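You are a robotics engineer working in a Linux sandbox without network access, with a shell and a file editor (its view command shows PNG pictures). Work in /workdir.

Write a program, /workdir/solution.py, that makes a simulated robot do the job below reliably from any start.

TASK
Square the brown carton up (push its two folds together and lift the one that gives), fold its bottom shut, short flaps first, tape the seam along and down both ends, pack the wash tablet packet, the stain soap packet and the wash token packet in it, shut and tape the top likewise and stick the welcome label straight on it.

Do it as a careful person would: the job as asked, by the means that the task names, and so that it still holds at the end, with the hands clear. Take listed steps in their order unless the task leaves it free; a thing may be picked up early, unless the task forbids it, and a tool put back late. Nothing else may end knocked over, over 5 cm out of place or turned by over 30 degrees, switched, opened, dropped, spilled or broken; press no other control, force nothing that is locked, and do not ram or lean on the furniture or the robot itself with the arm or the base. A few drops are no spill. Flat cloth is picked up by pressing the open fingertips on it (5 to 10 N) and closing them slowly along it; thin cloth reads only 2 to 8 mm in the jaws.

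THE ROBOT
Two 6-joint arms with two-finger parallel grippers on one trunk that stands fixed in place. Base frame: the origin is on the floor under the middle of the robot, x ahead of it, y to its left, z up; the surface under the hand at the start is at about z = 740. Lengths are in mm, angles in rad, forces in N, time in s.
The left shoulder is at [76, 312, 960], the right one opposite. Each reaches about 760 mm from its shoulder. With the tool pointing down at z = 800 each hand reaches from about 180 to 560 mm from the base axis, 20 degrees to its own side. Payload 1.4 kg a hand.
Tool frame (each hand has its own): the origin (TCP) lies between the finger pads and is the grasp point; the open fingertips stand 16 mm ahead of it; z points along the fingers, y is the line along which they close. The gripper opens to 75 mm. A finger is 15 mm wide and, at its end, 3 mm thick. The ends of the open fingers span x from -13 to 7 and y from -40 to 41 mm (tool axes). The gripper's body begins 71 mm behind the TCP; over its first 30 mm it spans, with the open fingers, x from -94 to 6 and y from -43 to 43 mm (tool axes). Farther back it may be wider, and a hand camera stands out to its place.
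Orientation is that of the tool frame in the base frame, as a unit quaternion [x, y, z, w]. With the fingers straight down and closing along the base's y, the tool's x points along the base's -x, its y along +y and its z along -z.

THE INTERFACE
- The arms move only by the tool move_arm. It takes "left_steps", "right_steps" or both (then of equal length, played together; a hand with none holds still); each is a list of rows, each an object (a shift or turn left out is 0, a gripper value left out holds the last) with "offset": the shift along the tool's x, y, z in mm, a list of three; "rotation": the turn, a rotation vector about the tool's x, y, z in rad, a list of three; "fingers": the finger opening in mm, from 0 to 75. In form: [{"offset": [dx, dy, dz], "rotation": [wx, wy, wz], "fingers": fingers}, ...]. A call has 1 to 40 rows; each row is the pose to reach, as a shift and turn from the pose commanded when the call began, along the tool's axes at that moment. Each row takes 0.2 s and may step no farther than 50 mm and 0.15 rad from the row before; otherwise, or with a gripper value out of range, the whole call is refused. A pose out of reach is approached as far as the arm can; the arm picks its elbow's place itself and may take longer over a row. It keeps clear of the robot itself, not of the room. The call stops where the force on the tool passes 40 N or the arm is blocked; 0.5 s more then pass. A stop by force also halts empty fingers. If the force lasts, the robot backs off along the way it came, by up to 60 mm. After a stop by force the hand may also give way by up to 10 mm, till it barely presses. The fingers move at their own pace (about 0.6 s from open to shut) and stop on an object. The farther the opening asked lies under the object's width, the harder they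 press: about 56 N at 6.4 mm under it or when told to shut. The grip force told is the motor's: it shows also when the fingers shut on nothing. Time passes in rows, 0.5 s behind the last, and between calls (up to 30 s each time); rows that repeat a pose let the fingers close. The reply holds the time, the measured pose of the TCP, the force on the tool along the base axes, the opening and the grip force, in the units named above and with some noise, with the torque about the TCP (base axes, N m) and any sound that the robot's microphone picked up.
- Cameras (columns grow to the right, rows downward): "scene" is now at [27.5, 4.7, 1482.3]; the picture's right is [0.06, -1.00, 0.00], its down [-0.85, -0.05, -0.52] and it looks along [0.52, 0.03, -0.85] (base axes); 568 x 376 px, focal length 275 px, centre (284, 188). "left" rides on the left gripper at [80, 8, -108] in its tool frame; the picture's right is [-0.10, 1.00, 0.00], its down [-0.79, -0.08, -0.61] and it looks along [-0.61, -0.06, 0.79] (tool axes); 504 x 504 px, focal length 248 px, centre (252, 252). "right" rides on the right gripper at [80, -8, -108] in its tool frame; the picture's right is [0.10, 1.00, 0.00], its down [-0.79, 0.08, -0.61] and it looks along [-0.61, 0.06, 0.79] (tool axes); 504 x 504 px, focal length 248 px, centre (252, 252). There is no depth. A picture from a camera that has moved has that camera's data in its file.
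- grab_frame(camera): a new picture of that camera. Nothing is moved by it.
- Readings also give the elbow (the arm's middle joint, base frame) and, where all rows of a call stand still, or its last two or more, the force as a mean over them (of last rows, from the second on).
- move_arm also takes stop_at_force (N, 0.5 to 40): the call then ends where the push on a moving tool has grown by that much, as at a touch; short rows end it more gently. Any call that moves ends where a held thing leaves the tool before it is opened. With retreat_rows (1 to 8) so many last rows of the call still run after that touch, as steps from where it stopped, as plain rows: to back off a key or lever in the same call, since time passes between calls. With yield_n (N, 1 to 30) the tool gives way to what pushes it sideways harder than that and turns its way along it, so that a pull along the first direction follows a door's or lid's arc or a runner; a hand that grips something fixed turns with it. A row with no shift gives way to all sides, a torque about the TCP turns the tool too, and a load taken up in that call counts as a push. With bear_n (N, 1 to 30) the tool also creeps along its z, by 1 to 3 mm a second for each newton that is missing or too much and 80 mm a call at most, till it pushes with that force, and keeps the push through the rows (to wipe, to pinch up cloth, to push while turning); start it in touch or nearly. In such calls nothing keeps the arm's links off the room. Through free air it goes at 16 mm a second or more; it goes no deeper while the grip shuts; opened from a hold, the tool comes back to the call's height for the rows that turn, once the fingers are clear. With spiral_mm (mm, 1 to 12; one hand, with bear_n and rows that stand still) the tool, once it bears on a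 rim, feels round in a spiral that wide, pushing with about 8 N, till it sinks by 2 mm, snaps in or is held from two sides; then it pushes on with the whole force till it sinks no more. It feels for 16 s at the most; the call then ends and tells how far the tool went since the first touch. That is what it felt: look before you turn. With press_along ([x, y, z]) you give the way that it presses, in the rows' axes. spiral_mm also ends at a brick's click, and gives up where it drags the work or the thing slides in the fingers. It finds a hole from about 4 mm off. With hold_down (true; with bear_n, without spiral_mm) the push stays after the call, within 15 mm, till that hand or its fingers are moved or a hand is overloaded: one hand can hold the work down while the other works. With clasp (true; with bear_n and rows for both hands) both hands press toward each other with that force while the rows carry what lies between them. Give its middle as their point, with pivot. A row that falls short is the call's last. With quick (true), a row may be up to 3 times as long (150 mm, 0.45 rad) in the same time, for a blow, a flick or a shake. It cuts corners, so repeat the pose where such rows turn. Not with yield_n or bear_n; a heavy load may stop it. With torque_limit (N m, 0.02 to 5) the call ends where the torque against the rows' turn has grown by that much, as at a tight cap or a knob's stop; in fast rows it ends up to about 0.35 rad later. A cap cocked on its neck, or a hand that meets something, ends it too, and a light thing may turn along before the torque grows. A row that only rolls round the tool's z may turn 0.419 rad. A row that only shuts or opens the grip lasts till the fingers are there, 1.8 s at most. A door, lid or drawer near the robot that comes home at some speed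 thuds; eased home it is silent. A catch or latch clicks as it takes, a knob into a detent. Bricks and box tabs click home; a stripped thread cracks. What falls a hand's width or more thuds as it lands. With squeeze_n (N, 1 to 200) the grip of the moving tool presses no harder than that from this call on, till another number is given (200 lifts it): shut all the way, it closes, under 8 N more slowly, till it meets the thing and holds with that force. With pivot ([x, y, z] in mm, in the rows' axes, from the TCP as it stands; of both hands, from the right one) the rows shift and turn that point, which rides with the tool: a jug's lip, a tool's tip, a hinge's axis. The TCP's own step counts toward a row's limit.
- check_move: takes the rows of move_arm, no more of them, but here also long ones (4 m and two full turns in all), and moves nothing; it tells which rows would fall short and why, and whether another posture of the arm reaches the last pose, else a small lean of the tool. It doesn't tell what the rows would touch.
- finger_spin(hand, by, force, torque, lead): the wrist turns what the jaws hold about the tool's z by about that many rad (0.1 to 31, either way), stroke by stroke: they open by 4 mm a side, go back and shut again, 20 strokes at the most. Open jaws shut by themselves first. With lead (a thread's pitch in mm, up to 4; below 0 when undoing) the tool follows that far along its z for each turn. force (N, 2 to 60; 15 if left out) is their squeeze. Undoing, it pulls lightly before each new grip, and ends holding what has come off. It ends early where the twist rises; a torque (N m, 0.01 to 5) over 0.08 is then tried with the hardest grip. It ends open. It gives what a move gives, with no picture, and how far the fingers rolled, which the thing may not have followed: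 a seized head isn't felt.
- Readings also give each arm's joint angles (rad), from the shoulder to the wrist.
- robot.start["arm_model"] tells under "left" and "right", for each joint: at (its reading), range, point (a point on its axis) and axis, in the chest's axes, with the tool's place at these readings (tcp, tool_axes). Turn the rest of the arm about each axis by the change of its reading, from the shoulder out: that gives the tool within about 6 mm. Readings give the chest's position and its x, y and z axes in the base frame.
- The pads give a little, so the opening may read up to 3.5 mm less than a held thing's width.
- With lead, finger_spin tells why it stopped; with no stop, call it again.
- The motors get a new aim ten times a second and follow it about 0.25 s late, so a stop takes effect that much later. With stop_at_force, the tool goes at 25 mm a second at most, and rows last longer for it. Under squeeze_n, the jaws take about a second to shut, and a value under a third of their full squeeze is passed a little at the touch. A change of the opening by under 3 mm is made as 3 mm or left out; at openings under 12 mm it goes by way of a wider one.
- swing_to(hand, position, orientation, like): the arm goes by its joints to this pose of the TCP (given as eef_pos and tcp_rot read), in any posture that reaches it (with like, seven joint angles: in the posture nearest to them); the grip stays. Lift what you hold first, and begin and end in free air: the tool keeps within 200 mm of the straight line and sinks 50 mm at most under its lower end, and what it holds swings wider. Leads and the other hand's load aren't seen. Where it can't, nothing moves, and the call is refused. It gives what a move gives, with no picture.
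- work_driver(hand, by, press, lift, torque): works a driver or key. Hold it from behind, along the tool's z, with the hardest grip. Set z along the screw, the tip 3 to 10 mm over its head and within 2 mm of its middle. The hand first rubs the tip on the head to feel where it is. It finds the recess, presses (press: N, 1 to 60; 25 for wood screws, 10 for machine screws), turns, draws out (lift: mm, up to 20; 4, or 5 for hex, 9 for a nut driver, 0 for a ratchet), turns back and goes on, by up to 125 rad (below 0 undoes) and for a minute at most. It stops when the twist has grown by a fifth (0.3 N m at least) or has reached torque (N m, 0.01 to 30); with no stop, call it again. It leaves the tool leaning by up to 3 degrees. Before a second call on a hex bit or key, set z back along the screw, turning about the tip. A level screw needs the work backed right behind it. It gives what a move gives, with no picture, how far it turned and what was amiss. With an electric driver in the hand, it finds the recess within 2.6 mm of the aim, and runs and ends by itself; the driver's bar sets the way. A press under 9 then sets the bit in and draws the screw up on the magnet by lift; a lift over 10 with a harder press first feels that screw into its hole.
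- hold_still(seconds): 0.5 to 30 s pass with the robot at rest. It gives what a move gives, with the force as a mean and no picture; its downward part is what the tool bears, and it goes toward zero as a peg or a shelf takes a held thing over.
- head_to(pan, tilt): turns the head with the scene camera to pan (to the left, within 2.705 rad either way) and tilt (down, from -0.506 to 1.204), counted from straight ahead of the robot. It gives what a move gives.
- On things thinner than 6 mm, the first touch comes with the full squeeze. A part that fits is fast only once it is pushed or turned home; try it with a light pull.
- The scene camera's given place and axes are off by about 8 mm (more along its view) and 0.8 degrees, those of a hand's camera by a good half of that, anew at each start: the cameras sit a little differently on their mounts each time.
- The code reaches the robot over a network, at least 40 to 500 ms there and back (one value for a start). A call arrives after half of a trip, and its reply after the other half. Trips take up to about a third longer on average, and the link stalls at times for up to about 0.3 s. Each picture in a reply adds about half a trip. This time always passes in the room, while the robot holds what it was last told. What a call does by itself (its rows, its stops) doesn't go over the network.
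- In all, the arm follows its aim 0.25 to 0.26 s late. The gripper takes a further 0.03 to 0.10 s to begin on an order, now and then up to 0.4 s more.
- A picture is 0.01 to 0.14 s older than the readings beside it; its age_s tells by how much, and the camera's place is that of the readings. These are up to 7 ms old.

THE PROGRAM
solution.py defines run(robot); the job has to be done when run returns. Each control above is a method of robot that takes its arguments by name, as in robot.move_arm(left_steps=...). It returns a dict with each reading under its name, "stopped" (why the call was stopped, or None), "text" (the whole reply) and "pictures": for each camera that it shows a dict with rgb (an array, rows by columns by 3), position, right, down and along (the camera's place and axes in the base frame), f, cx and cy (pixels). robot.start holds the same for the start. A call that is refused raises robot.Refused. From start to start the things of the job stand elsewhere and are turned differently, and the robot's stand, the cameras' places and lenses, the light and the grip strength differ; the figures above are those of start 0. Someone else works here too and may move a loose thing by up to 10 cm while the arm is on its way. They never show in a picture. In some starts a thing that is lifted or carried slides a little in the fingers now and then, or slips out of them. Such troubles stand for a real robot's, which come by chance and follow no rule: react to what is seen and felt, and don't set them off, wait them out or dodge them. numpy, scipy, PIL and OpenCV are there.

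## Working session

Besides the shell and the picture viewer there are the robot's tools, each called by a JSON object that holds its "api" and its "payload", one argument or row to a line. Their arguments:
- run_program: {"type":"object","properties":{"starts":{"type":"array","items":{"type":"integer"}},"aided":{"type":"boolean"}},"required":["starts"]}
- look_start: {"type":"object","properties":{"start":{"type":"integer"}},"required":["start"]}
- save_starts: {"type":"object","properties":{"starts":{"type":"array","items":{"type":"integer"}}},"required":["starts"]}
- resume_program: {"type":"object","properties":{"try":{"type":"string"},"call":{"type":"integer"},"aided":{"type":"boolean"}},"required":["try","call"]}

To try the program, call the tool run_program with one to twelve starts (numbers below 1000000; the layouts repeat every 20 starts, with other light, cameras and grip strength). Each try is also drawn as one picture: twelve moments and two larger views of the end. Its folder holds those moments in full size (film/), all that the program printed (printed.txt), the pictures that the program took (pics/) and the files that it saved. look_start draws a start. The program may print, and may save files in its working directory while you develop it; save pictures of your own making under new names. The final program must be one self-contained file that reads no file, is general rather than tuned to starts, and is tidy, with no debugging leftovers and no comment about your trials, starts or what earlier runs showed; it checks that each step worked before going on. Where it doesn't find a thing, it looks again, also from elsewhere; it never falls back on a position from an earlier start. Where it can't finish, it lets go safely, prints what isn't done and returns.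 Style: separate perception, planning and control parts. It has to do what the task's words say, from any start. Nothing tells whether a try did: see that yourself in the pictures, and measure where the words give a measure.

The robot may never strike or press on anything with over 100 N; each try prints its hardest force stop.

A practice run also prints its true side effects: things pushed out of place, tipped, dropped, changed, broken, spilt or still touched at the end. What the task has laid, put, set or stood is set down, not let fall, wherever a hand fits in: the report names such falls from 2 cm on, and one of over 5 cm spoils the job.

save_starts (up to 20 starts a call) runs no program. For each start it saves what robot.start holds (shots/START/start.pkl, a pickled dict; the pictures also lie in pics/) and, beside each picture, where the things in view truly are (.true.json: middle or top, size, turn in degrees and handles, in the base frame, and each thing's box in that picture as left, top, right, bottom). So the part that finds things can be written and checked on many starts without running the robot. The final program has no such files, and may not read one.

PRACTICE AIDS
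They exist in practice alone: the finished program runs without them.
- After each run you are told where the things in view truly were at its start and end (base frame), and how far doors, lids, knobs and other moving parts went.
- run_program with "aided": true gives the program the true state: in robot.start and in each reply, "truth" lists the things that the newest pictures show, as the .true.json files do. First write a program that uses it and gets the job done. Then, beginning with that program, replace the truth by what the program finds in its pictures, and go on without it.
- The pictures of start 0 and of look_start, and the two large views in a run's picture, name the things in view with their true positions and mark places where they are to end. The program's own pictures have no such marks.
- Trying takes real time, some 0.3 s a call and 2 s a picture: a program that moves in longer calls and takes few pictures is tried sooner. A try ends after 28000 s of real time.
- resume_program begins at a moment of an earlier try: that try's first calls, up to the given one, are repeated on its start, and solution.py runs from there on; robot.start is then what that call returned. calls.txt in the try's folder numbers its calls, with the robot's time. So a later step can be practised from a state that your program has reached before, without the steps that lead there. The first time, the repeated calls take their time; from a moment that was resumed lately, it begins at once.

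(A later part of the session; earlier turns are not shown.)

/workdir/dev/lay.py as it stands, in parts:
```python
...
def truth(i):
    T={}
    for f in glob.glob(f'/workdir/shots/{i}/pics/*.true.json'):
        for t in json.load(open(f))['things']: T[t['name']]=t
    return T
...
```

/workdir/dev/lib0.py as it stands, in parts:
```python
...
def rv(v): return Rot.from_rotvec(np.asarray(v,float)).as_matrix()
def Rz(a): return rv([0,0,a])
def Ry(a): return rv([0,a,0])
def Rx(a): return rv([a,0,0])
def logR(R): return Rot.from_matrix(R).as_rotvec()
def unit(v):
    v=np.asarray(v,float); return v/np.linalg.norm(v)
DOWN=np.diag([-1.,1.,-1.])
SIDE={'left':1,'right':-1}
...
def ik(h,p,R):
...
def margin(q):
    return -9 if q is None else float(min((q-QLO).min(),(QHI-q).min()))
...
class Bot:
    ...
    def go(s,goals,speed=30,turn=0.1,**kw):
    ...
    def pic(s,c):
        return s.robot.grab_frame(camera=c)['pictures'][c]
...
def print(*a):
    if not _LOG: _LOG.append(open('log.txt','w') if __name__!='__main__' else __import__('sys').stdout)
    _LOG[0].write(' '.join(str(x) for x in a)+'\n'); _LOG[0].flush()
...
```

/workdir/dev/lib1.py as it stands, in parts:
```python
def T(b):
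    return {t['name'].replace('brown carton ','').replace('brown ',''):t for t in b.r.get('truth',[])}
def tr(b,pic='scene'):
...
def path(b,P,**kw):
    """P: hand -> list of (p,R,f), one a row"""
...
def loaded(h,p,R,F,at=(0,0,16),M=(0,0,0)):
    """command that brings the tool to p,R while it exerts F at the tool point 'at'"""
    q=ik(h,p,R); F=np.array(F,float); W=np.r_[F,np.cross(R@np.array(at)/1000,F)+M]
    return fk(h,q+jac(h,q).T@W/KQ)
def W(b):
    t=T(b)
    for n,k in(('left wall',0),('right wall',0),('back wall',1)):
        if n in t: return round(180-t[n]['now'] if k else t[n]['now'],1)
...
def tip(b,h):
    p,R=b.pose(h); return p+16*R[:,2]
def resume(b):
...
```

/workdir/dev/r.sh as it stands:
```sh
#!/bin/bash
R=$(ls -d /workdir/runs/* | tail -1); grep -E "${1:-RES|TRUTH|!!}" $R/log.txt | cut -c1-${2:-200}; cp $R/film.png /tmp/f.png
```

{"api": "run_program", "payload": {
  "starts": [8],
  "aided": true
}}

```text
start 8: the program crashed; ended at 0 s after 1 calls; force stops 0; side effects: none; picture: runs/019_start8/film.png
truly, at the start (base frame, mm): brown carton middle [476.0, 97.0, 742.0], turned -90.0 degrees; wash tablet packet middle [575.0, 414.0, 758.0], turned -31.0 degrees; brown carton inside top [431.0, 97.0, 818.0], turned -90.0 degrees; stain soap packet middle [348.0, 355.0, 755.0], turned 94.0 degrees; wash token packet middle [683.0, 122.0, 755.0], turned -36.0 degrees; welcome label middle [590.0, -235.0, 815.0], turned -90.0 degrees; brown carton back bottom flap middle [387.0, -53.0, 751.0], turned to 0.0 degrees (shut 90.0, open 0.0); brown carton left bottom flap middle [391.0, 132.0, 748.0], turned to 0.0 degrees (shut 90.0, open 0.0); brown carton left wall middle [476.0, 132.0, 748.0], turned to 2.0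 degrees (shut 90.0, open 0.0); brown carton front bottom flap middle [387.0, 97.0, 742.0], turned to 0.0 degrees (shut 90.0, open 0.0); brown carton back wall middle [476.0, -53.0, 751.0], turned to 178.0 degrees (shut 90.0, open 0.0); brown carton left top flap middle [561.0, 132.0, 748.0], turned to 0.0 degrees (shut 90.0, open 0.0); brown carton front top flap middle [565.0, 97.0, 742.0], turned to 0.0 degrees (shut 90.0, open 0.0); brown carton back top flap middle [564.0, -53.0, 751.0], turned to 0.0 degrees (shut 90.0, open 0.0)
truly, at the end (base frame, mm): brown carton middle [476.0, 97.0, 742.0], turned -90.0 degrees; wash tablet packet middle [575.0, 414.0, 758.0], turned -31.0 degrees; brown carton inside top [431.0, 97.0, 818.0], turned -90.0 degrees; stain soap packet middle [348.0, 355.0, 755.0], turned 94.0 degrees; wash token packet middle [683.0, 122.0, 755.0], turned -36.0 degrees; welcome label middle [590.0, -235.0, 815.0], turned -90.0 degrees; brown carton back bottom flap middle [387.0, -53.0, 751.0], turned to 0.0 degrees (shut 90.0, open 0.0); brown carton left bottom flap middle [391.0, 132.0, 748.0], turned to 0.0 degrees (shut 90.0, open 0.0); brown carton left wall middle [476.0, 132.0, 748.0], turned to 2.0 degrees (shut 90.0, open 0.0); brown carton front bottom flap middle [387.0, 97.0, 742.0], turned to 0.0 degrees (shut 90.0, open 0.0); brown carton back wall middle [476.0, -53.0, 751.0], turned to 178.0 degrees (shut 90.0, open 0.0); brown carton left top flap middle [561.0, 132.0, 748.0], turned to 0.0 degrees (shut 90.0, open 0.0); brown carton front top flap middle [565.0, 97.0, 742.0], turned to 0.0 degrees (shut 90.0, open 0.0); brown carton back top flap middle [564.0, -53.0, 751.0], turned to 0.0 degrees (shut 90.0, open 0.0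)
truly, parts that move: brown carton back bottom flap turns from 90 (shut) to 0 (open) degrees: 0 at the start, 0 to 0 on the way, 0 at the end; brown carton left bottom flap turns from 90 (shut) to 0 (open) degrees: 0 at the start, 0 to 0 on the way, 0 at the end; brown carton left wall turns from 90 (shut) to 0 (open) degrees: 2 at the start, 2 to 2 on the way, 2 at the end; brown carton front bottom flap turns from 90 (shut) to 0 (open) degrees: 0 at the start, 0 to 0 on the way, 0 at the end; brown carton back wall turns from 90 (shut) to 0 (open) degrees: 178 at the start, 178 to 178 on the way, 178 at the end; brown carton left top flap turns from 90 (shut) to 0 (open) degrees: 0 at the start, 0 to 0 on the way, 0 at the end; brown carton front top flap turns from 90 (shut) to 0 (open) degrees: 0 at the start, 0 to 0 on the way, 0 at the end; brown carton back top flap turns from 90 (shut) to 0 (open) degrees: 0 at the start, 0 to 0 on the way, 0 at the end
Traceback (most recent call last):
  File "solution.py", line 143, in run
    b.go(press(o,ex,0,100)); b.go(press(o,ex,0,10)); b.go(press(o,ex,6))
         ~~~~~^^^^^^^^^^^^
  File "solution.py", line 142, in press
    return {h:(*loaded(h,o+ex*x+ez*(zz+z+16),DOWN,-ez*F),0) for h,x,zz in (('left',-60,10),('right',150,12))}
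                ~~~~~~^^^^^^^^^^^^^^^^^^^^^^^^^^^^^^^^^^
  File "solution.py", line 117, in loaded
    return fk(h,q+jac(h,q).T@W/KQ)
                  ~~~^^^^^
  File "solution.py", line 109, in jac
    p,R=fk(h,q); J=np.zeros((6,6))
        ~~^^^^^
  File "solution.py", line 18, in fk
    R=Rz(-s*q[0]); p0=np.array([60,300*s,960.]); p1=p0+R@[20,0,0]
            ~^^^
TypeError: 'NoneType' object is not subscriptable
```

```bash
head -14 $(ls -d /workdir/runs/* | tail -1)/log.txt; /workdir/dev/r.sh
```

```text
  TRUTH carton [476.0, 97.0, 742.0] yaw -90.0 tilt 0 z [740.0, 743.0] W=2.0 
  TRUTH carton [476.0, 97.0, 742.0] yaw -90.0 tilt 0 z [740.0, 743.0] W=2.0 
```

```bash
cd /workdir/dev; cat >> lib1.py <<'EOF'
def nat(h,p,lean=0,roll=0):
    az=np.arctan2(p[1]-300*SIDE[h],p[0]-60)
    return Rz(az)@Ry(-np.radians(lean))@DOWN@Rz(np.radians(roll))
def tipped(p,R): return np.array(p,float)-16*R[:,2],R
EOF
python3 - <<'EOF'
s=open('e2.py').read()
s=s.replace("return {h:(*loaded(h,o+ex*x+ez*(zz+z+16),DOWN,-ez*F),0) for h,x,zz in (('left',-60,10),('right',150,12))}","return {h:(*loaded(h,*tipped(o+ex*x+ez*(zz+z),nat(h,o+ex*x,20)),-ez*F),0) for h,x,zz in (('left',-60,10),('right',180,12))}")
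open('e2.py','w').write(s)
EOF
cat lib0.py lib1.py e2.py > ../solution.py
```

```text
(no output)
```

{"api": "run_program", "payload": {
  "starts": [8],
  "aided": true
}}

```text
start 8: the program ran to its end; ended at 56 s after 39 calls; force stops 0; side effects: none; picture: runs/020_start8/film.png
truly, at the start (base frame, mm): brown carton middle [476.0, 97.0, 742.0], turned -90.0 degrees; wash tablet packet middle [575.0, 414.0, 758.0], turned -31.0 degrees; brown carton inside top [431.0, 97.0, 818.0], turned -90.0 degrees; stain soap packet middle [348.0, 355.0, 755.0], turned 94.0 degrees; wash token packet middle [683.0, 122.0, 755.0], turned -36.0 degrees; welcome label middle [590.0, -235.0, 815.0], turned -90.0 degrees; brown carton back bottom flap middle [387.0, -53.0, 751.0], turned to 0.0 degrees (shut 90.0, open 0.0); brown carton left bottom flap middle [391.0, 132.0, 748.0], turned to 0.0 degrees (shut 90.0, open 0.0); brown carton left wall middle [476.0, 132.0, 748.0], turned to 2.0 degrees (shut 90.0, open 0.0); brown carton front bottom flap middle [387.0, 97.0, 742.0], turned to 0.0 degrees (shut 90.0, open 0.0); brown carton back wall middle [476.0, -53.0, 751.0], turned to 178.0 degrees (shut 90.0, open 0.0); brown carton left top flap middle [561.0, 132.0, 748.0], turned to 0.0 degrees (shut 90.0, open 0.0); brown carton front top flap middle [565.0, 97.0, 742.0], turned to 0.0 degrees (shut 90.0, open 0.0); brown carton back top flap middle [564.0, -53.0, 751.0], turned to 0.0 degrees (shut 90.0, open 0.0)
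truly, at the end (base frame, mm): brown carton middle [423.0, 84.0, 742.0], turned -91.0 degrees; stain soap packet middle [348.0, 355.0, 755.0], turned 94.0 degrees; wash token packet middle [683.0, 122.0, 755.0], turned -36.0 degrees; welcome label middle [590.0, -235.0, 815.0], turned -90.0 degrees; brown carton left wall middle [425.0, 184.0, 818.0], turned to 80.9 degrees (shut 90.0, open 0.0); brown carton left bottom flap middle [340.0, 186.0, 818.0], turned to 0.0 degrees (shut 90.0, open 0.0); brown carton right wall middle [421.0, -39.0, 817.0], turned to 80.9 degrees (shut 90.0, open 0.0); brown carton left top flap middle [510.0, 183.0, 818.0], turned to 0.0 degrees (shut 90.0, open 0.0); brown carton right bottom flap middle [336.0, -38.0, 817.0], turned to -0.0 degrees (shut 90.0, open 0.0); brown carton right top flap middle [506.0, -41.0, 817.0], turned to -0.0 degrees (shut 90.0, open 0.0); brown carton front bottom flap middle [334.0, 86.0, 742.0], turned to 0.1 degrees (shut 90.0, open 0.0); brown carton back wall middle [423.0, 61.0, 894.0], turned to 99.1 degrees (shut 90.0, open 0.0); brown carton back bottom flap middle [334.0, 62.0, 894.0], turned to 0.0 degrees (shut 90.0, open 0.0); brown carton back top flap middle [511.0, 59.0, 894.0], turned to 0.0 degrees (shut 90.0, open 0.0); label feeder middle [616.0, -235.0, 777.0], turned -90.0 degrees; red tape gun middle [504.0, -388.0, 769.0], turned -2.0 degrees
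truly, parts that move: brown carton back bottom flap turns from 90 (shut) to 0 (open) degrees: 0 at the start, 0 to 0 on the way, 0 at the end; brown carton left bottom flap turns from 90 (shut) to 0 (open) degrees: 0 at the start, 0 to 0 on the way, 0 at the end; brown carton left wall turns from 90 (shut) to 0 (open) degrees: 2 at the start, 2 to 135 on the way, 80.9 at the end; brown carton front bottom flap turns from 90 (shut) to 0 (open) degrees: 0 at the start, 0 to 0.1 on the way, 0.1 at the end; brown carton back wall turns from 90 (shut) to 0 (open) degrees: 178 at the start, 45 to 178 on the way, 99.1 at the end; brown carton left top flap turns from 90 (shut) to 0 (open) degrees: 0 at the start, 0 to 0 on the way, 0 at the end; brown carton front top flap turns from 90 (shut) to 0 (open) degrees: 0 at the start, 0 to 0 on the way, 0 at the end; brown carton back top flap turns from 90 (shut) to 0 (open) degrees: 0 at the start, 0 to 0 on the way, 0 at the end
```

```bash
head -14 $(ls -d /workdir/runs/* | tail -1)/log.txt; /workdir/dev/r.sh
```

```text
  TRUTH carton [476.0, 97.0, 742.0] yaw -90.0 tilt 0 z [740.0, 743.0] W=2.0 
  t 2.8 l [470 160 866] err [-1  1  1] F [-5  1  0] w 0.0 
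  t 2.8 r [469 -86 868] err [-2  0  1] F [3 2 0] w 0.0 
  t 4.4 l [472 159 778] err [1 0 3] F [0 0 2] w 0.0 
  t 4.4 r [472 -84 781] err [1 1 4] F [2 1 2] w 0.0 
  t 5.5 l [466 161 768] err [15 -5 21] F [-2  0  7] w 0.0 
  t 5.5 r [465 -88 768] err [13  7 21] F [ 1  2 10] w 0.0 
  t 8.1 l [400 152 770] err [37 -8 17] F [3 0 5] w 0.0 
  t 8.1 r [394 -92 768] err [30 12 16] F [4 2 2] w 0.0 
  TRUTH carton [418.0, 92.0, 742.0] yaw -89.0 tilt 0 z [740.0, 743.0] W=2.0 
  t 10.0 l [379 155 861] err [-1  3 -4] F [-1  1 -2] w 0.0 
  t 10.0 r [380 -95 864] err [ 0 -2 -3] F [ 0  0 -1] w 0.0 
  TRUTH carton [416.0, 92.0, 742.0] yaw -89.0 tilt 0 z [740.0, 743.0] W=2.0 
  t 12.8 l [413 227 883] err [0 0 1] F [ 2 -1  0] w 0.0 
  TRUTH carton [476.0, 97.0, 742.0] yaw -90.0 tilt 0 z [740.0, 743.0] W=2.0 
  TRUTH carton [418.0, 92.0, 742.0] yaw -89.0 tilt 0 z [740.0, 743.0] W=2.0 
  TRUTH carton [416.0, 92.0, 742.0] yaw -89.0 tilt 0 z [740.0, 743.0] W=2.0 
RES 2.0
RES 2.0
RES 6.1
RES 15 9 W 6.2 F [0.2, -7.2, -0.3] [0.1, 7.6, 2.4] [416.0, 92.0, 748.0]
RES 25 6 W 6.2 F [0.8, -6.5, -0.5] [0.0, 5.2, 2.6] [416.0, 93.0, 754.0]
RES 35 5 W 6.2 F [0.7, -8.2, 0.0] [2.3, 5.2, 3.8] [417.0, 94.0, 760.0]
RES 45 4 W 9.6 F [0.9, -9.9, 1.2] [1.2, 3.8, 3.2] [418.0, 95.0, 762.0]
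RES 60 4 W 53.0 F [-0.1, -4.1, 0.4] [-0.1, 2.1, 2.3] [421.0, 93.0, 742.0]
RES 75 4 W 72.4 F [-0.3, -2.9, 2.4] [0.8, 3.8, 2.6] [421.0, 92.0, 743.0]
RES 75 4 W 74.6 F [2.3, -1.7, 1.5] [-0.9, 3.4, 1.2] [422.0, 93.0, 743.0]
RES 90 4 W 89.3 F [-0.6, -2.5, 2.7] [-1.1, 4.2, 3.5] [422.0, 93.0, 743.0]
RES 100 4 W 100.2 F [-0.6, -2.0, 2.3] [-0.9, 4.5, 3.2] [422.0, 93.0, 743.0]
RES 110 4 W 110.7 F [-3.5, -2.8, 2.1] [-0.9, 3.5, 2.6] [422.0, 93.0, 744.0]
RES 120 4 W 121.3 F [-4.3, -3.3, 1.1] [-1.4, 5.0, 1.9] [422.0, 93.0, 744.0]
RES 130 4 W 135.0 F [-3.8, -7.7, 3.2] [-1.4, 4.4, 1.0] [423.0, 80.0, 749.0]
  TRUTH carton [423.0, 80.0, 749.0] yaw -91.0 tilt 4 z [740.0, 758.0] W=135.0 
RES 120 0 W 123.4 F [2.8, 1.4, -1.2] [0.6, 1.2, 3.0] [423.0, 84.0, 742.0]
RES 105 0 W 108.5 F [4.4, 1.1, 0.8] [-0.5, 1.2, 3.2] [423.0, 84.0, 742.0]
RES 90 0 W 93.3 F [1.3, 1.8, 1.1] [-1.0, 0.4, 3.0] [423.0, 84.0, 742.0]
RES 75 0 W 80.9 F [0.9, 0.5, 0.7] [-0.2, 1.5, 3.1] [423.0, 84.0, 742.0]
RES 60 0 W 80.9 F [-1.7, 1.7, 0.3] [-0.6, 1.5, 3.6] [423.0, 84.0, 742.0]
RES 45 0 W 80.9 F [-0.5, 0.8, 1.2] [-0.4, 1.3, 3.1] [423.0, 84.0, 742.0]
  TRUTH carton [423.0, 84.0, 742.0] yaw -91.0 tilt 0 z [740.0, 743.0] W=80.9 
RES 80.9
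```

```bash
cd /workdir/dev; cat > t.py <<'EOF'
exec(open('lib0.py').read().split('_LOG')[0]); 
def pose(h,tip,tau,pitch,roll):
    s=SIDE[h]
    R=Ry(-np.radians(pitch))@Rx(-s*np.radians(tau))@DOWN@Rz(np.radians(roll))
    return tip-16*R[:,2],R
for x in (340,420):
 for y0 in (0,80):
  for z in (815,880):
   for tau in (45,60,75):
    out=[]
    for h in SIDE:
        ok=[p for p in range(-90,140,5) if margin(ik(h,*pose(h,np.array([x,y0+112*SIDE[h],z]),tau,p,0)))>0.05]
        out.append((ok[0],ok[-1],len(ok)*5-5) if ok else None)
    print(x,y0,z,tau,out)
print(pose('left',np.zeros(3),60,30,0))
EOF
python3 t.py
```

```text
340 0 815 45 [(-50, 60, 110), (-50, 60, 110)]
340 0 815 60 [(-55, 60, 115), (-55, 60, 115)]
340 0 815 75 [(-65, 65, 130), (-65, 65, 130)]
340 0 880 45 [(-40, 65, 105), (-40, 65, 105)]
340 0 880 60 [(-50, 75, 125), (-50, 75, 125)]
340 0 880 75 [(-60, 75, 135), (-60, 75, 135)]
340 80 815 45 [(-40, 65, 105), (-55, 60, 115)]
340 80 815 60 [(-45, 70, 115), (-70, 60, 130)]
340 80 815 75 [(-40, 70, 110), (-70, 50, 120)]
340 80 880 45 [(-30, 65, 95), (-50, 75, 125)]
340 80 880 60 [(-35, 80, 115), (-65, 70, 135)]
340 80 880 75 [(-25, 70, 95), (-70, 70, 140)]
420 0 815 45 [(-30, 70, 100), (-30, 70, 100)]
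420 0 815 60 [(-40, 70, 110), (-40, 70, 110)]
420 0 815 75 [(-50, 75, 125), (-50, 75, 125)]
420 0 880 45 [(-25, 80, 105), (-25, 80, 105)]
420 0 880 60 [(-35, 80, 115), (-35, 80, 115)]
420 0 880 75 [(-45, 85, 130), (-45, 85, 130)]
420 80 815 45 [(-25, 70, 95), (-35, 70, 105)]
420 80 815 60 [(-25, 75, 100), (-50, 70, 120)]
420 80 815 75 [(-15, 70, 85), (-70, 70, 140)]
420 80 880 45 [(-20, 80, 100), (-30, 80, 110)]
420 80 880 60 [(-20, 85, 105), (-50, 80, 130)]
420 80 880 75 [(-5, 70, 75), (-70, 85, 155)]
(array([-4.   , 13.856,  6.928]), array([[-0.866,  0.433,  0.25 ],
       [ 0.   ,  0.5  , -0.866],
       [-0.5  , -0.75 , -0.433]]))
```

```bash
cd /workdir/dev; cat >> lib1.py <<'EOF'
def line(a,b,step=15,turn=0.08):
    (p0,R0),(p1,R1)=a[:2],b[:2]; w=logR(R0.T@R1)
    n=max(1,int(np.ceil(max(np.linalg.norm(p1-p0)/step,np.linalg.norm(w)/turn))))
    return [(p0+(p1-p0)*k/n,R0@rv(w*k/n)) for k in range(1,n+1)]
def cen(b,n): return np.array(T(b)[n]['centre'])
def look(b):
    tr(b); print('RES',{k:(v['centre'],v.get('now')) for k,v in T(b).items() if 'wall' in k})
def clasp_pose(h,c,yaw,half,tau,pitch):
    s=SIDE[h]; Y=Rz(yaw)
    return tipped(c+Y@[0,s*half,0],Y@Ry(-np.radians(pitch))@Rx(-s*np.radians(tau))@DOWN)
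def tumble(b,c0,yaw0,c1,yaw1,p0,p1,zup,F=7,tau=60,half=112):
    b.go({h:(*clasp_pose(h,c0+ez*100,yaw0,half+40,tau,p0),0) for h in SIDE})
    b.go({h:(*clasp_pose(h,c0,yaw0,half+30,tau,p0),0) for h in SIDE})
    b.go({h:(*clasp_pose(h,c0,yaw0,half,tau,p0),0) for h in SIDE},speed=8)
    def P(c,yaw,pi,F): return {h:(*loaded(h,*clasp_pose(h,c,yaw,half,tau,pi),Rz(yaw)@[0,-SIDE[h]*F,0]),0) for h in SIDE}
    b.go(P(c0,yaw0,p0,F),speed=5); look(b)
    up0=np.r_[c0[:2],zup]; up1=np.r_[c1[:2],zup]
    b.go(P(up0,yaw0,p0,F),speed=10); look(b)
    rows=[P(up0+(up1-up0)*u,yaw0+(yaw1-yaw0)*u,p0+(p1-p0)*u,F) for u in np.linspace(0,1,25)[1:]]
    path(b,{h:[r[h] for r in rows] for h in SIDE}); look(b)
    b.go(P(c1,yaw1,p1,F),speed=6); look(b)
    b.go(P(c1,yaw1,p1,0),speed=5)
    b.go({h:(*clasp_pose(h,c1,yaw1,half+40,tau,p1),0) for h in SIDE},speed=8); look(b)
EOF
cat > e6.py <<'EOF'
def run(robot):
    b=Bot(robot); resume(b); look(b)
    c=(cen(b,'left wall')+cen(b,'right wall'))/2; yaw=np.radians(T(b)['carton']['yaw']+90)
    b.go({h:(b.cmd[h][0]+[0,SIDE[h]*50,60],b.cmd[h][1],0) for h in SIDE})
    tumble(b,c,yaw,np.array([370,0,860.]),0,52,-38,900)
    b.go({h:(np.array([300,SIDE[h]*300,950.]),DOWN,0) for h in SIDE}); look(b)
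EOF
cat lib0.py lib1.py e6.py > ../solution.py
```

```text
(no output)
```

{"api": "resume_program", "payload": {
  "try": "020_start8",
  "call": 37,
  "aided": true
}}

```text
start 8: the program crashed; ended at 51 s after 1 calls; force stops 0; side effects: none; picture: runs/021_start8/film.png
truly, at the start (base frame, mm): brown carton middle [476.0, 97.0, 742.0], turned -90.0 degrees; wash tablet packet middle [575.0, 414.0, 758.0], turned -31.0 degrees; brown carton inside top [431.0, 97.0, 818.0], turned -90.0 degrees; stain soap packet middle [348.0, 355.0, 755.0], turned 94.0 degrees; wash token packet middle [683.0, 122.0, 755.0], turned -36.0 degrees; welcome label middle [590.0, -235.0, 815.0], turned -90.0 degrees; brown carton back bottom flap middle [387.0, -53.0, 751.0], turned to 0.0 degrees (shut 90.0, open 0.0); brown carton left bottom flap middle [391.0, 132.0, 748.0], turned to 0.0 degrees (shut 90.0, open 0.0); brown carton left wall middle [476.0, 132.0, 748.0], turned to 2.0 degrees (shut 90.0, open 0.0); brown carton front bottom flap middle [387.0, 97.0, 742.0], turned to 0.0 degrees (shut 90.0, open 0.0); brown carton back wall middle [476.0, -53.0, 751.0], turned to 178.0 degrees (shut 90.0, open 0.0); brown carton left top flap middle [561.0, 132.0, 748.0], turned to 0.0 degrees (shut 90.0, open 0.0); brown carton front top flap middle [565.0, 97.0, 742.0], turned to 0.0 degrees (shut 90.0, open 0.0); brown carton back top flap middle [564.0, -53.0, 751.0], turned to 0.0 degrees (shut 90.0, open 0.0)
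truly, at the end (base frame, mm): brown carton middle [423.0, 84.0, 742.0], turned -91.0 degrees; wash tablet packet middle [575.0, 414.0, 758.0], turned -31.0 degrees; brown carton inside top [378.0, 85.0, 818.0], turned -91.0 degrees; stain soap packet middle [348.0, 355.0, 755.0], turned 94.0 degrees; wash token packet middle [683.0, 122.0, 755.0], turned -36.0 degrees; welcome label middle [590.0, -235.0, 815.0], turned -90.0 degrees; brown carton left wall middle [425.0, 184.0, 818.0], turned to 80.9 degrees (shut 90.0, open 0.0); brown carton left bottom flap middle [340.0, 186.0, 818.0], turned to 0.0 degrees (shut 90.0, open 0.0); brown carton right wall middle [421.0, -39.0, 817.0], turned to 80.9 degrees (shut 90.0, open 0.0); brown carton left top flap middle [510.0, 183.0, 818.0], turned to 0.0 degrees (shut 90.0, open 0.0); brown carton right bottom flap middle [336.0, -38.0, 817.0], turned to -0.0 degrees (shut 90.0, open 0.0); brown carton right top flap middle [506.0, -41.0, 817.0], turned to -0.0 degrees (shut 90.0, open 0.0); brown carton front bottom flap middle [334.0, 86.0, 742.0], turned to 0.1 degrees (shut 90.0, open 0.0); brown carton front top flap middle [512.0, 83.0, 742.0], turned to 0.0 degrees (shut 90.0, open 0.0); brown carton back wall middle [423.0, 61.0, 894.0], turned to 99.1 degrees (shut 90.0, open 0.0); brown carton back bottom flap middle [334.0, 62.0, 894.0], turned to 0.0 degrees (shut 90.0, open 0.0)
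truly, parts that move: brown carton back bottom flap turns from 90 (shut) to 0 (open) degrees: 0 at the start, 0 to 0 on the way, 0 at the end; brown carton left bottom flap turns from 90 (shut) to 0 (open) degrees: 0 at the start, 0 to 0 on the way, 0 at the end; brown carton left wall turns from 90 (shut) to 0 (open) degrees: 2 at the start, 2 to 135 on the way, 80.9 at the end; brown carton front bottom flap turns from 90 (shut) to 0 (open) degrees: 0 at the start, 0 to 0.1 on the way, 0.1 at the end; brown carton back wall turns from 90 (shut) to 0 (open) degrees: 178 at the start, 45 to 178 on the way, 99.1 at the end; brown carton left top flap turns from 90 (shut) to 0 (open) degrees: 0 at the start, 0 to 0 on the way, 0 at the end; brown carton front top flap turns from 90 (shut) to 0 (open) degrees: 0 at the start, 0 to 0 on the way, 0 at the end; brown carton back top flap turns from 90 (shut) to 0 (open) degrees: 0 at the start, 0 to 0 on the way, 0 at the end
Traceback (most recent call last):
  File "solution.py", line 168, in run
    c=(cen(b,'left wall')+cen(b,'right wall'))/2; yaw=np.radians(T(b)['carton']['yaw']+90)
                          ~~~^^^^^^^^^^^^^^^^
  File "solution.py", line 147, in cen
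    def cen(b,n): return np.array(T(b)[n]['centre'])
                                  ~~~~^^^
KeyError: 'right wall'
```

```bash
/workdir/dev/r.sh . 220
```

```text
resumed from /workdir/runs/020_start8/rec.pkl
  TRUTH carton [423.0, 84.0, 742.0] yaw -91.0 tilt 0 z [740.0, 743.0] W=80.9 
RES {'left wall': ([425.0, 184.0, 818.0], 80.9), 'back wall': ([423.0, 61.0, 894.0], 99.1)}
```

View /tmp/f.png

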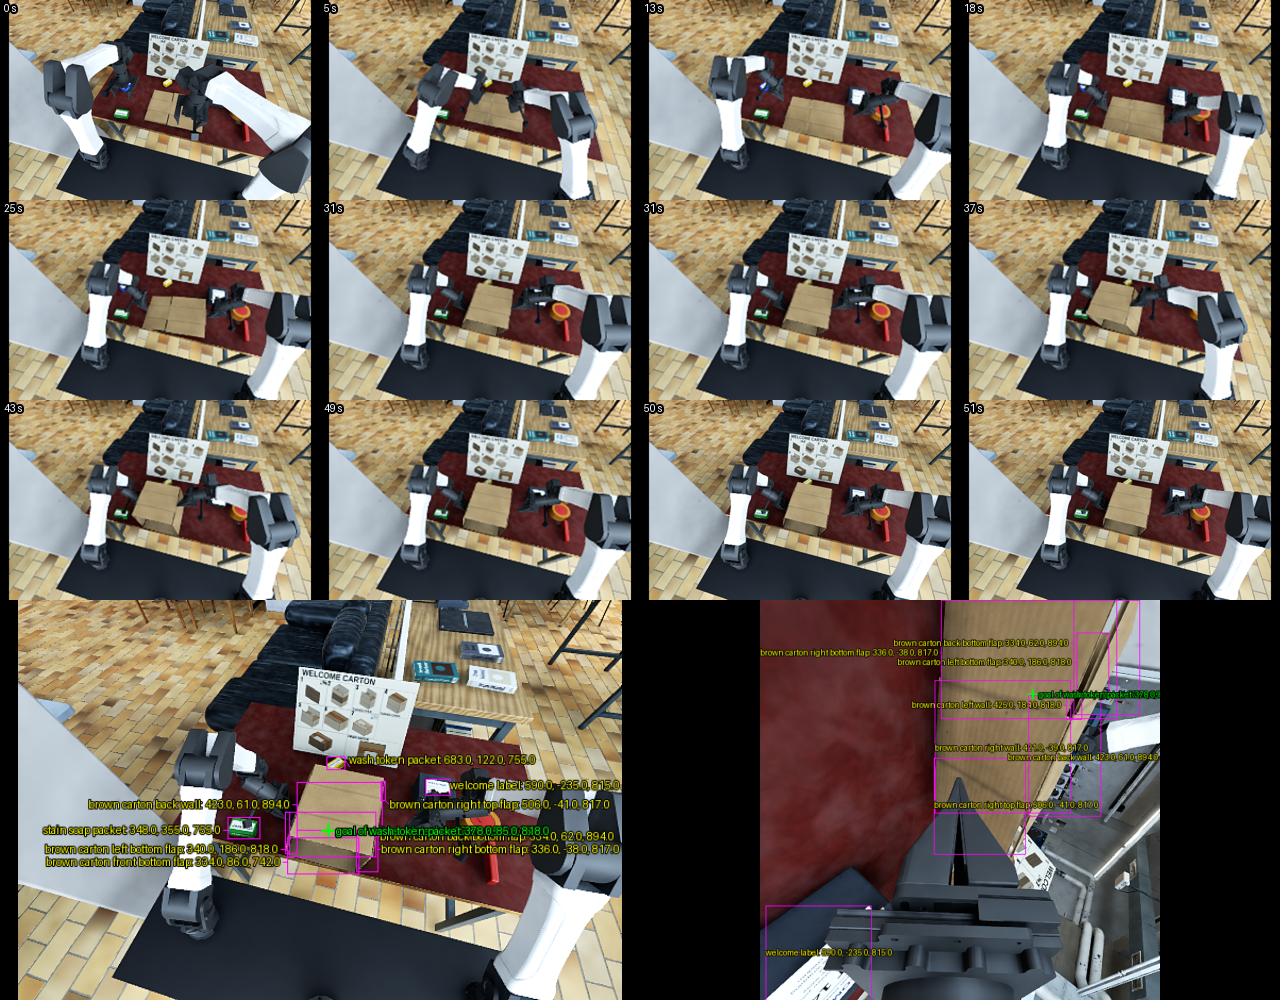

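```bash
cd /workdir/dev; cat > t.py <<'EOF'
from lay import *
import collections
np.set_printoptions(precision=1,suppress=True,linewidth=200)
A=collections.defaultdict(list)
for i in range(20):
    T=truth(i)
    if 'brown carton' not in T: continue
    c=T['brown carton']; 
    ws=[t for n,t in T.items() if 'wall' in n]
    a=np.radians(c['yaw']); R=np.array([[np.cos(a),-np.sin(a),0],[np.sin(a),np.cos(a),0],[0,0,1]]); o=np.array([*c['centre'][:2],740])
    for n,t in T.items():
        if 'pivot' in t: A[n].append(np.r_[(t['centre']-o)@R,(t['pivot']-o)@R,np.array(t['axis'])@R*10,t['now']])
for n in sorted(A): print(n[13:].ljust(20),len(A[n]),np.mean(A[n],0),np.std(A[n],0).max().round(1))
import pickle
rec=pickle.load(open('/workdir/runs/020_start8/rec.pkl','rb'))
for t in rec[-1][2]['truth']:
    if 'carton' in t['name']: print({k:v for k,v in t.items() if k not in('box','moves','shut_open')})
EOF
python3 t.py
```

```text
back bottom flap     18 [149.8 -88.8  11.  149.9 -50.9  11.   10.    0.    0.    0. ] 0.8
back top flap        18 [149.8  88.7  11.  149.9  50.6  11.  -10.   -0.    0.    0. ] 1.0
back wall            18 [149.9  -0.1  11.  259.9  -0.2   9.    0.  -10.    0.  178. ] 1.5
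front bottom flap    17 [ -0.1 -88.8   2.   -0.1 -50.7   2.  -10.    0.    0.    0. ] 0.6
front top flap       17 [ 0.  88.9  2.  -0.  50.6  2.  10.  -0.   0.   0. ] 0.5
left bottom flap     17 [-35.2 -85.    8.  -35.1 -46.7   8.   10.    0.    0.3   0. ] 0.7
left top flap        17 [-35.1  84.9   8.  -35.1  46.7   8.  -10.   -0.   -0.3   0. ] 0.5
left wall            17 [-35.1   0.2   8.   39.9  -0.    9.   -0.  -10.    0.    2. ] 0.4
right bottom flap    1 [185.1 -84.6   4.  184.7 -46.6   4.  -10.   -0.   -0.3   0. ] 0.0
right top flap       2 [184.8  84.2   4.  184.6  46.1   4.   10.   -0.    0.3   0. ] 1.3
right wall           1 [185.1   0.5   4.  110.1  -0.2   3.    0.  -10.    0.    2. ] 0.0
{'name': 'brown carton', 'centre': [423.0, 84.0, 742.0], 'size': [220.0, 101.0, 4.0], 'yaw': -91.0, 'tilt': 0, 'foot_top_z': [740.0, 743.0]}
{'name': 'brown carton inside', 'top': [378.0, 85.0, 818.0], 'size': [208.0, 138.0], 'yaw': -91.0}
{'name': 'brown carton left wall', 'centre': [425.0, 184.0, 818.0], 'axis': [-1.0, 0.02, 0.0], 'pivot': [424.0, 171.0, 892.0], 'now': 80.9}
{'name': 'brown carton left bottom flap', 'centre': [340.0, 186.0, 818.0], 'handles': [[310.0, 182.0, 842.0]], 'axis': [0.0, -0.16, 0.99], 'pivot': [378.0, 185.0, 818.0], 'now': 0.0}
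{'name': 'brown carton right wall', 'centre': [421.0, -39.0, 817.0], 'axis': [-1.0, 0.02, 0.0], 'pivot': [421.0, -26.0, 743.0], 'now': 80.9}
{'name': 'brown carton left top flap', 'centre': [510.0, 183.0, 818.0], 'handles': [[539.0, 182.0, 818.0]], 'axis': [0.0, 0.16, -0.99], 'pivot': [471.0, 183.0, 818.0], 'now': 0.0}
{'name': 'brown carton right bottom flap', 'centre': [336.0, -38.0, 817.0], 'handles': [[306.0, -34.0, 794.0]], 'axis': [0.0, 0.16, -0.99], 'pivot': [374.0, -39.0, 817.0], 'now': -0.0}
{'name': 'brown carton right top flap', 'centre': [506.0, -41.0, 817.0], 'handles': [[536.0, -41.0, 817.0]], 'axis': [0.0, -0.16, 0.99], 'pivot': [468.0, -40.0, 817.0], 'now': -0.0}
{'name': 'brown carton front bottom flap', 'centre': [334.0, 86.0, 742.0], 'handles': [[305.0, 122.0, 742.0]], 'axis': [0.02, 1.0, 0.0], 'pivot': [372.0, 85.0, 742.0], 'now': 0.1}
{'name': 'brown carton back wall', 'centre': [423.0, 61.0, 894.0], 'axis': [-1.0, 0.02, 0.0], 'pivot': [421.0, -49.0, 892.0], 'now': 99.1}
{'name': 'brown carton back bottom flap', 'centre': [334.0, 62.0, 894.0], 'handles': [[303.0, 27.0, 894.0]], 'axis': [-0.02, -1.0, 0.0], 'pivot': [372.0, 61.0, 894.0], 'now': 0.0}
{'name': 'brown carton back top flap', 'centre': [511.0, 59.0, 894.0], 'handles': [[541.0, 59.0, 894.0]], 'axis': [0.02, 1.0, 0.0], 'pivot': [473.0, 60.0, 894.0], 'now': 0.0}
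```

```bash
cd /workdir/dev; cat >> lib1.py <<'EOF'
WALLS=['front','right','back','left']
def panels(Wd,fl={}):
    """name -> centre, axes (along hinge, away from hinge, normal), half sizes, pivot; box frame"""
    c,s=75*np.cos(np.radians(Wd)),75*np.sin(np.radians(Wd))
    K=np.array([[-110-c,s,0],[110-c,s,0],[110+c,-s,0],[-110+c,-s,0]]); P={}
    for i,w in enumerate(WALLS):
        a,b=K[i],K[(i+1)%4]; u=unit(b-a); n=np.cross(ez,u); m=(a+b)/2+1.5*n; h=46.7 if i%2 else 50.7; L=np.linalg.norm(b-a)/2
        P[w+' wall']=(m,np.c_[u,ez,n],np.array([L,h,1.5]),None)
        for e,en in((1,'top'),(-1,'bottom')):
            an=np.radians(fl.get(f'{w} {en} flap',0)); d=e*ez*np.cos(an)-n*np.sin(an); pv=m+e*h*ez
            P[f'{w} {en} flap']=(pv+38.2*d,np.c_[u,d,np.cross(u,d)],np.array([L-3,37.5,1.5]),pv)
    return P
def box(b,show=True):
    t=T(b); Wd=W(b)
    if Wd is None: Wd=b.__dict__.get('Wd',90)
    b.Wd=Wd
    fl={n:v['now'] for n,v in t.items() if 'flap' in n}; P=panels(Wd,fl); A=[];B=[]
    for n,v in t.items():
        n='front wall' if n=='carton' else n
        if n in P:
            A.append(P[n][0]); B.append(v['centre'])
            if 'flap' in n: A.append(P[n][3]); B.append(v['pivot'])
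    A=np.array(A);B=np.array(B); 
    if len(A)<4: print('BOX ?'); return None,None
    R=Rot.align_vectors(B-B.mean(0),A-A.mean(0))[0].as_matrix(); c=B.mean(0)-R@A.mean(0)
    if show: print('BOX',c,'yaw %.1f'%np.degrees(np.arctan2(R[1,0],R[0,0])),'X',np.round(R[:,0]*100),'Z',np.round(R[:,2]*100),'W',Wd,' '.join('%s=%.0f'%(''.join(w[0] for w in n.split()[:2]).upper(),a) for n,a in sorted(fl.items()) if abs(a)>1),'res %.1f'%np.abs(A@R.T+c-B).max())
    return c,R
def look(b,pic='scene'):
    r=b.robot.grab_frame(camera=pic); b.r=dict(b.r,truth=r['truth']); return box(b)
EOF
cat > e6.py <<'EOF'
def run(robot):
    b=Bot(robot); resume(b); c,R=look(b); yaw=np.arctan2(R[1,0],R[0,0])+np.pi/2
    b.go({h:(b.cmd[h][0]+[0,SIDE[h]*50,60],b.cmd[h][1],0) for h in SIDE})
    tumble(b,c,yaw,np.array([370,0,860.]),0,52,-38,900)
    b.go({h:(np.array([300,SIDE[h]*300,950.]),DOWN,0) for h in SIDE}); look(b)
EOF
cat lib0.py lib1.py e6.py > ../solution.py
```

```text
(no output)
```

{"api": "resume_program", "payload": {
  "try": "020_start8",
  "call": 37,
  "aided": true
}}

```text
start 8: the program ran to its end; ended at 79 s after 18 calls; force stops 0; side effects: none; picture: runs/022_start8/film.png
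truly, at the start (base frame, mm): brown carton middle [476.0, 97.0, 742.0], turned -90.0 degrees; wash tablet packet middle [575.0, 414.0, 758.0], turned -31.0 degrees; brown carton inside top [431.0, 97.0, 818.0], turned -90.0 degrees; stain soap packet middle [348.0, 355.0, 755.0], turned 94.0 degrees; wash token packet middle [683.0, 122.0, 755.0], turned -36.0 degrees; welcome label middle [590.0, -235.0, 815.0], turned -90.0 degrees; brown carton back bottom flap middle [387.0, -53.0, 751.0], turned to 0.0 degrees (shut 90.0, open 0.0); brown carton left bottom flap middle [391.0, 132.0, 748.0], turned to 0.0 degrees (shut 90.0, open 0.0); brown carton left wall middle [476.0, 132.0, 748.0], turned to 2.0 degrees (shut 90.0, open 0.0); brown carton front bottom flap middle [387.0, 97.0, 742.0], turned to 0.0 degrees (shut 90.0, open 0.0); brown carton back wall middle [476.0, -53.0, 751.0], turned to 178.0 degrees (shut 90.0, open 0.0); brown carton left top flap middle [561.0, 132.0, 748.0], turned to 0.0 degrees (shut 90.0, open 0.0); brown carton front top flap middle [565.0, 97.0, 742.0], turned to 0.0 degrees (shut 90.0, open 0.0); brown carton back top flap middle [564.0, -53.0, 751.0], turned to 0.0 degrees (shut 90.0, open 0.0)
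truly, at the end (base frame, mm): brown carton middle [417.0, 110.0, 742.0], turned -93.0 degrees; wash tablet packet middle [575.0, 414.0, 758.0], turned -31.0 degrees; stain soap packet middle [348.0, 355.0, 755.0], turned 94.0 degrees; wash token packet middle [683.0, 122.0, 755.0], turned -36.0 degrees; welcome label middle [590.0, -235.0, 815.0], turned -90.0 degrees; brown carton left bottom flap middle [335.0, 179.0, 804.0], turned to -0.0 degrees (shut 90.0, open 0.0); brown carton left wall middle [420.0, 175.0, 804.0], turned to 52.1 degrees (shut 90.0, open 0.0); brown carton front bottom flap middle [328.0, 114.0, 742.0], turned to 0.1 degrees (shut 90.0, open 0.0); brown carton left top flap middle [505.0, 171.0, 804.0], turned to 0.0 degrees (shut 90.0, open 0.0); brown carton back bottom flap middle [324.0, 22.0, 864.0], turned to 0.1 degrees (shut 90.0, open 0.0); brown carton right bottom flap middle [325.0, -44.0, 802.0], turned to -0.0 degrees (shut 90.0, open 0.0); red tape gun middle [504.0, -388.0, 769.0], turned -2.0 degrees; brown carton right wall middle [410.0, -48.0, 802.0], turned to 52.1 degrees (shut 90.0, open 0.0); brown carton back wall middle [413.0, 18.0, 864.0], turned to 127.9 degrees (shut 90.0, open 0.0); brown carton right top flap middle [494.0, -51.0, 802.0], turned to -0.0 degrees (shut 90.0, open 0.0); brown carton front top flap middle [506.0, 106.0, 742.0], turned to 0.0 degrees (shut 90.0, open 0.0)
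truly, parts that move: brown carton back bottom flap turns from 90 (shut) to 0 (open) degrees: 0 at the start, 0 to 0.1 on the way, 0.1 at the end; brown carton left bottom flap turns from 90 (shut) to 0 (open) degrees: 0 at the start, 0 to 0 on the way, -0 at the end; brown carton left wall turns from 90 (shut) to 0 (open) degrees: 2 at the start, 2 to 80.9 on the way, 52.1 at the end; brown carton front bottom flap turns from 90 (shut) to 0 (open) degrees: 0 at the start, 0 to 0.1 on the way, 0.1 at the end; brown carton back wall turns from 90 (shut) to 0 (open) degrees: 178 at the start, 99.1 to 178 on the way, 127.9 at the end; brown carton left top flap turns from 90 (shut) to 0 (open) degrees: 0 at the start, 0 to 0 on the way, 0 at the end; brown carton front top flap turns from 90 (shut) to 0 (open) degrees: 0 at the start, 0 to 0 on the way, 0 at the end; brown carton back top flap turns from 90 (shut) to 0 (open) degrees: 0 at the start, 0 to 0.1 on the way, 0.1 at the end
```

```bash
/workdir/dev/r.sh . 220
```

```text
resumed from /workdir/runs/020_start8/rec.pkl
BOX [422.8  72.4 817.8] yaw -91.0 X [  -2. -100.   -0.] Z [100.  -2.   0.] W 80.9  res 0.7
  t 51.9 l [411 269 802] err [-2 -1 -2] F [1 0 0] w 0.0 
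  t 51.9 r [ 418 -191  913] err [-2 -1 -4] F [-3  2  0] w 0.0 
  t 54.7 l [421 240 921] err [ 1  1 -1] F [ 1  0 -1] w 0.0 
  t 54.7 r [414 -94 921] err [ 0 -1 -2] F [0 0 1] w 0.0 
  t 56.3 l [421 229 826] err [2 1 3] F [0 0 2] w 0.0 
  t 56.3 r [414 -84 824] err [ 0 -1  1] F [-1  0  1] w 0.0 
  t 57.9 l [422 202 823] err [4 4 0] F [1 2 0] w 0.0 
  t 57.9 r [415 -58 821] err [ 0 -5 -2] F [-1 -2  0] w 0.0 
  t 59.9 l [411 188 828] err [ 6  7 -1] F [0 1 0] w 0.0 
  t 59.9 r [408 -45 827] err [ 3 -9 -7] F [-1 -2 -4] w 0.0 
BOX [419.8  58.8 842. ] yaw -92.0 X [ -3. -96.  27.] Z [100.  -3.   0.] W 50.2  res 0.8
  t 62.8 l [406 183 907] err [ 1  2 -4] F [ 1 -1 -1] w 0.0 
  t 62.8 r [402 -40 908] err [-1 -3 -8] F [ 0  0 -1] w 0.0 
BOX [416.8  75.5 864.5] yaw -93.0 X [ -5. -90.  43.] Z [100.  -5.   0.] W 53.7  res 0.7
  t 68.7 l [376 113 916] err [0 1 1] F [-4  0  0] w 0.0 
  t 68.7 r [ 374 -112  915] err [-1  0  1] F [-2  1  0] w 0.0 
BOX [415.4  69.  811.5] yaw -92.3 X [  -4. -100.    0.] Z [100.  -4.   0.] W 64.8  res 0.7
  t 71.2 l [377 112 881] err [2 0 7] F [0 0 2] w 0.0 
  t 71.2 r [ 376 -113  877] err [0 0 3] F [ 2  0 -1] w 0.0 
BOX [414.9  54.4 801. ] yaw -92.2 X [  -4. -100.    0.] Z [100.  -4.   0.] W 49.6  res 0.8
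  t 73.2 l [376 123 872] err [ 1 -3  6] F [ 2 -1  0] w 0.0 
  t 73.2 r [ 374 -125  867] err [-1  1  1] F [ 3 -1 -2] w 0.0 
  t 75.2 l [375 164 868] err [ 0 -1  2] F [-2  0  0] w 0.0 
  t 75.2 r [ 374 -164  868] err [-1  2  2] F [-1  2  0] w 0.0 
BOX [414.8  63.8 803. ] yaw -92.7 X [  -5. -100.    0.] Z [100.  -5.   0.] W 52.1  res 0.7
  t 78.9 l [300 300 951] err [0 0 1] F [2 0 1] w 0.0 
  t 78.9 r [ 300 -300  951] err [0 0 1] F [ 3 -1  0] w 0.0 
BOX [414.8  63.8 803. ] yaw -92.7 X [  -5. -100.    0.] Z [100.  -5.   0.] W 52.1  res 0.7
```

View /tmp/f.png

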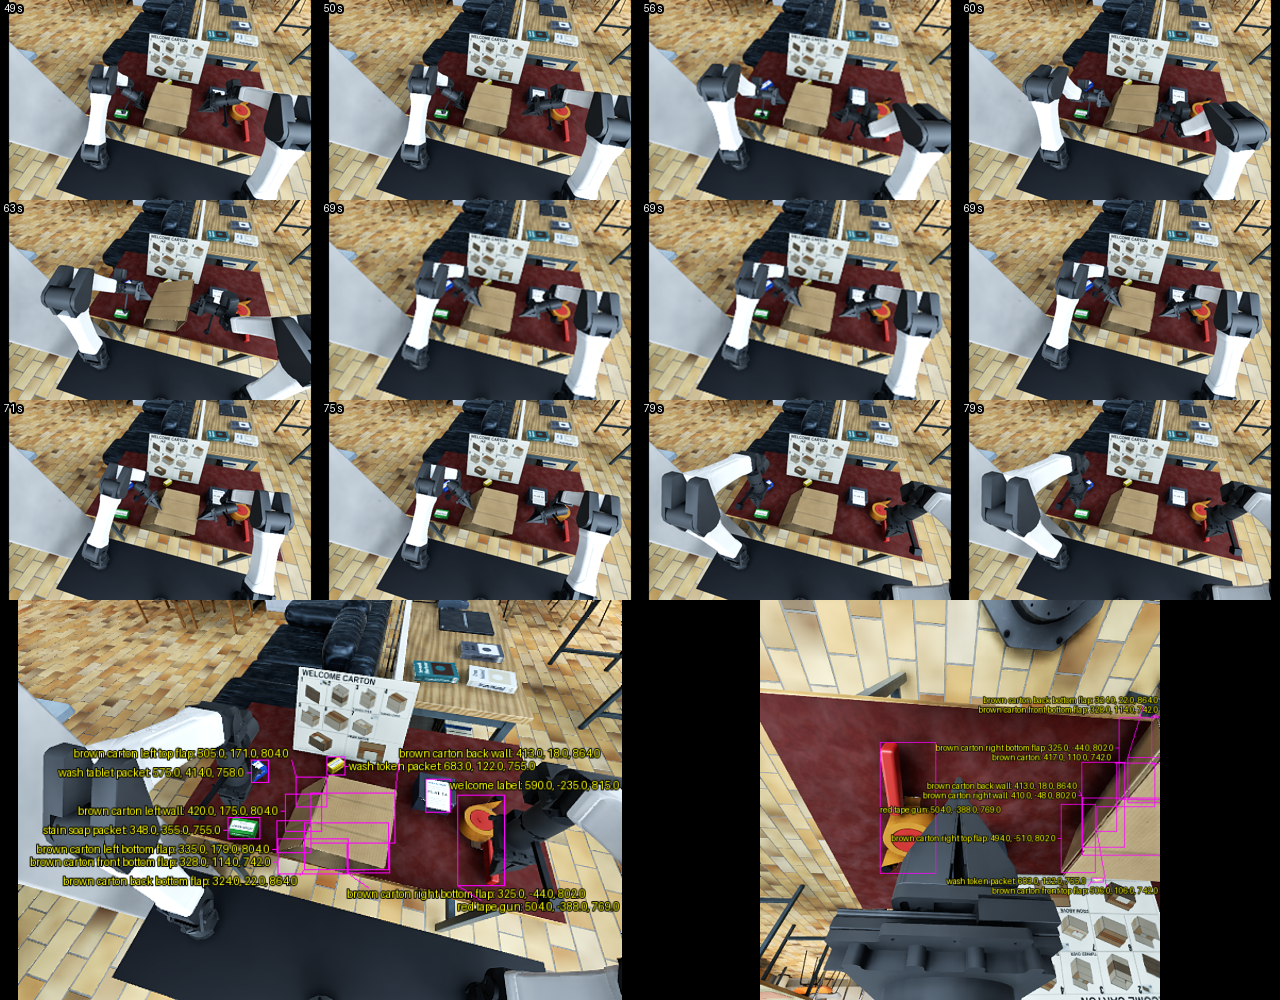

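```bash
cd /workdir/dev; cat > e6.py <<'EOF'
def run(robot):
    b=Bot(robot); resume(b); c,R=look(b); yaw=np.arctan2(R[1,0],R[0,0])+np.pi/2
    b.go({h:(b.cmd[h][0]+[0,SIDE[h]*50,60],b.cmd[h][1],0) for h in SIDE}); box(b)
    tau=60;p0=52;half=112
    b.go({h:(*clasp_pose(h,c+ez*100,yaw,half+40,tau,p0),0) for h in SIDE}); box(b)
    for d in [30,15,8,4,0,-4,-8,-12]:
        b.go({h:(*clasp_pose(h,c,yaw,half+d,tau,p0),0) for h in SIDE},speed=8); box(b); print(d,tip(b,'left'),tip(b,'right'))
        if d in(15,0,-12): b.pic('left'); b.pic('right'); look(b)
EOF
cat lib0.py lib1.py e6.py > ../solution.py
```

```text
(no output)
```

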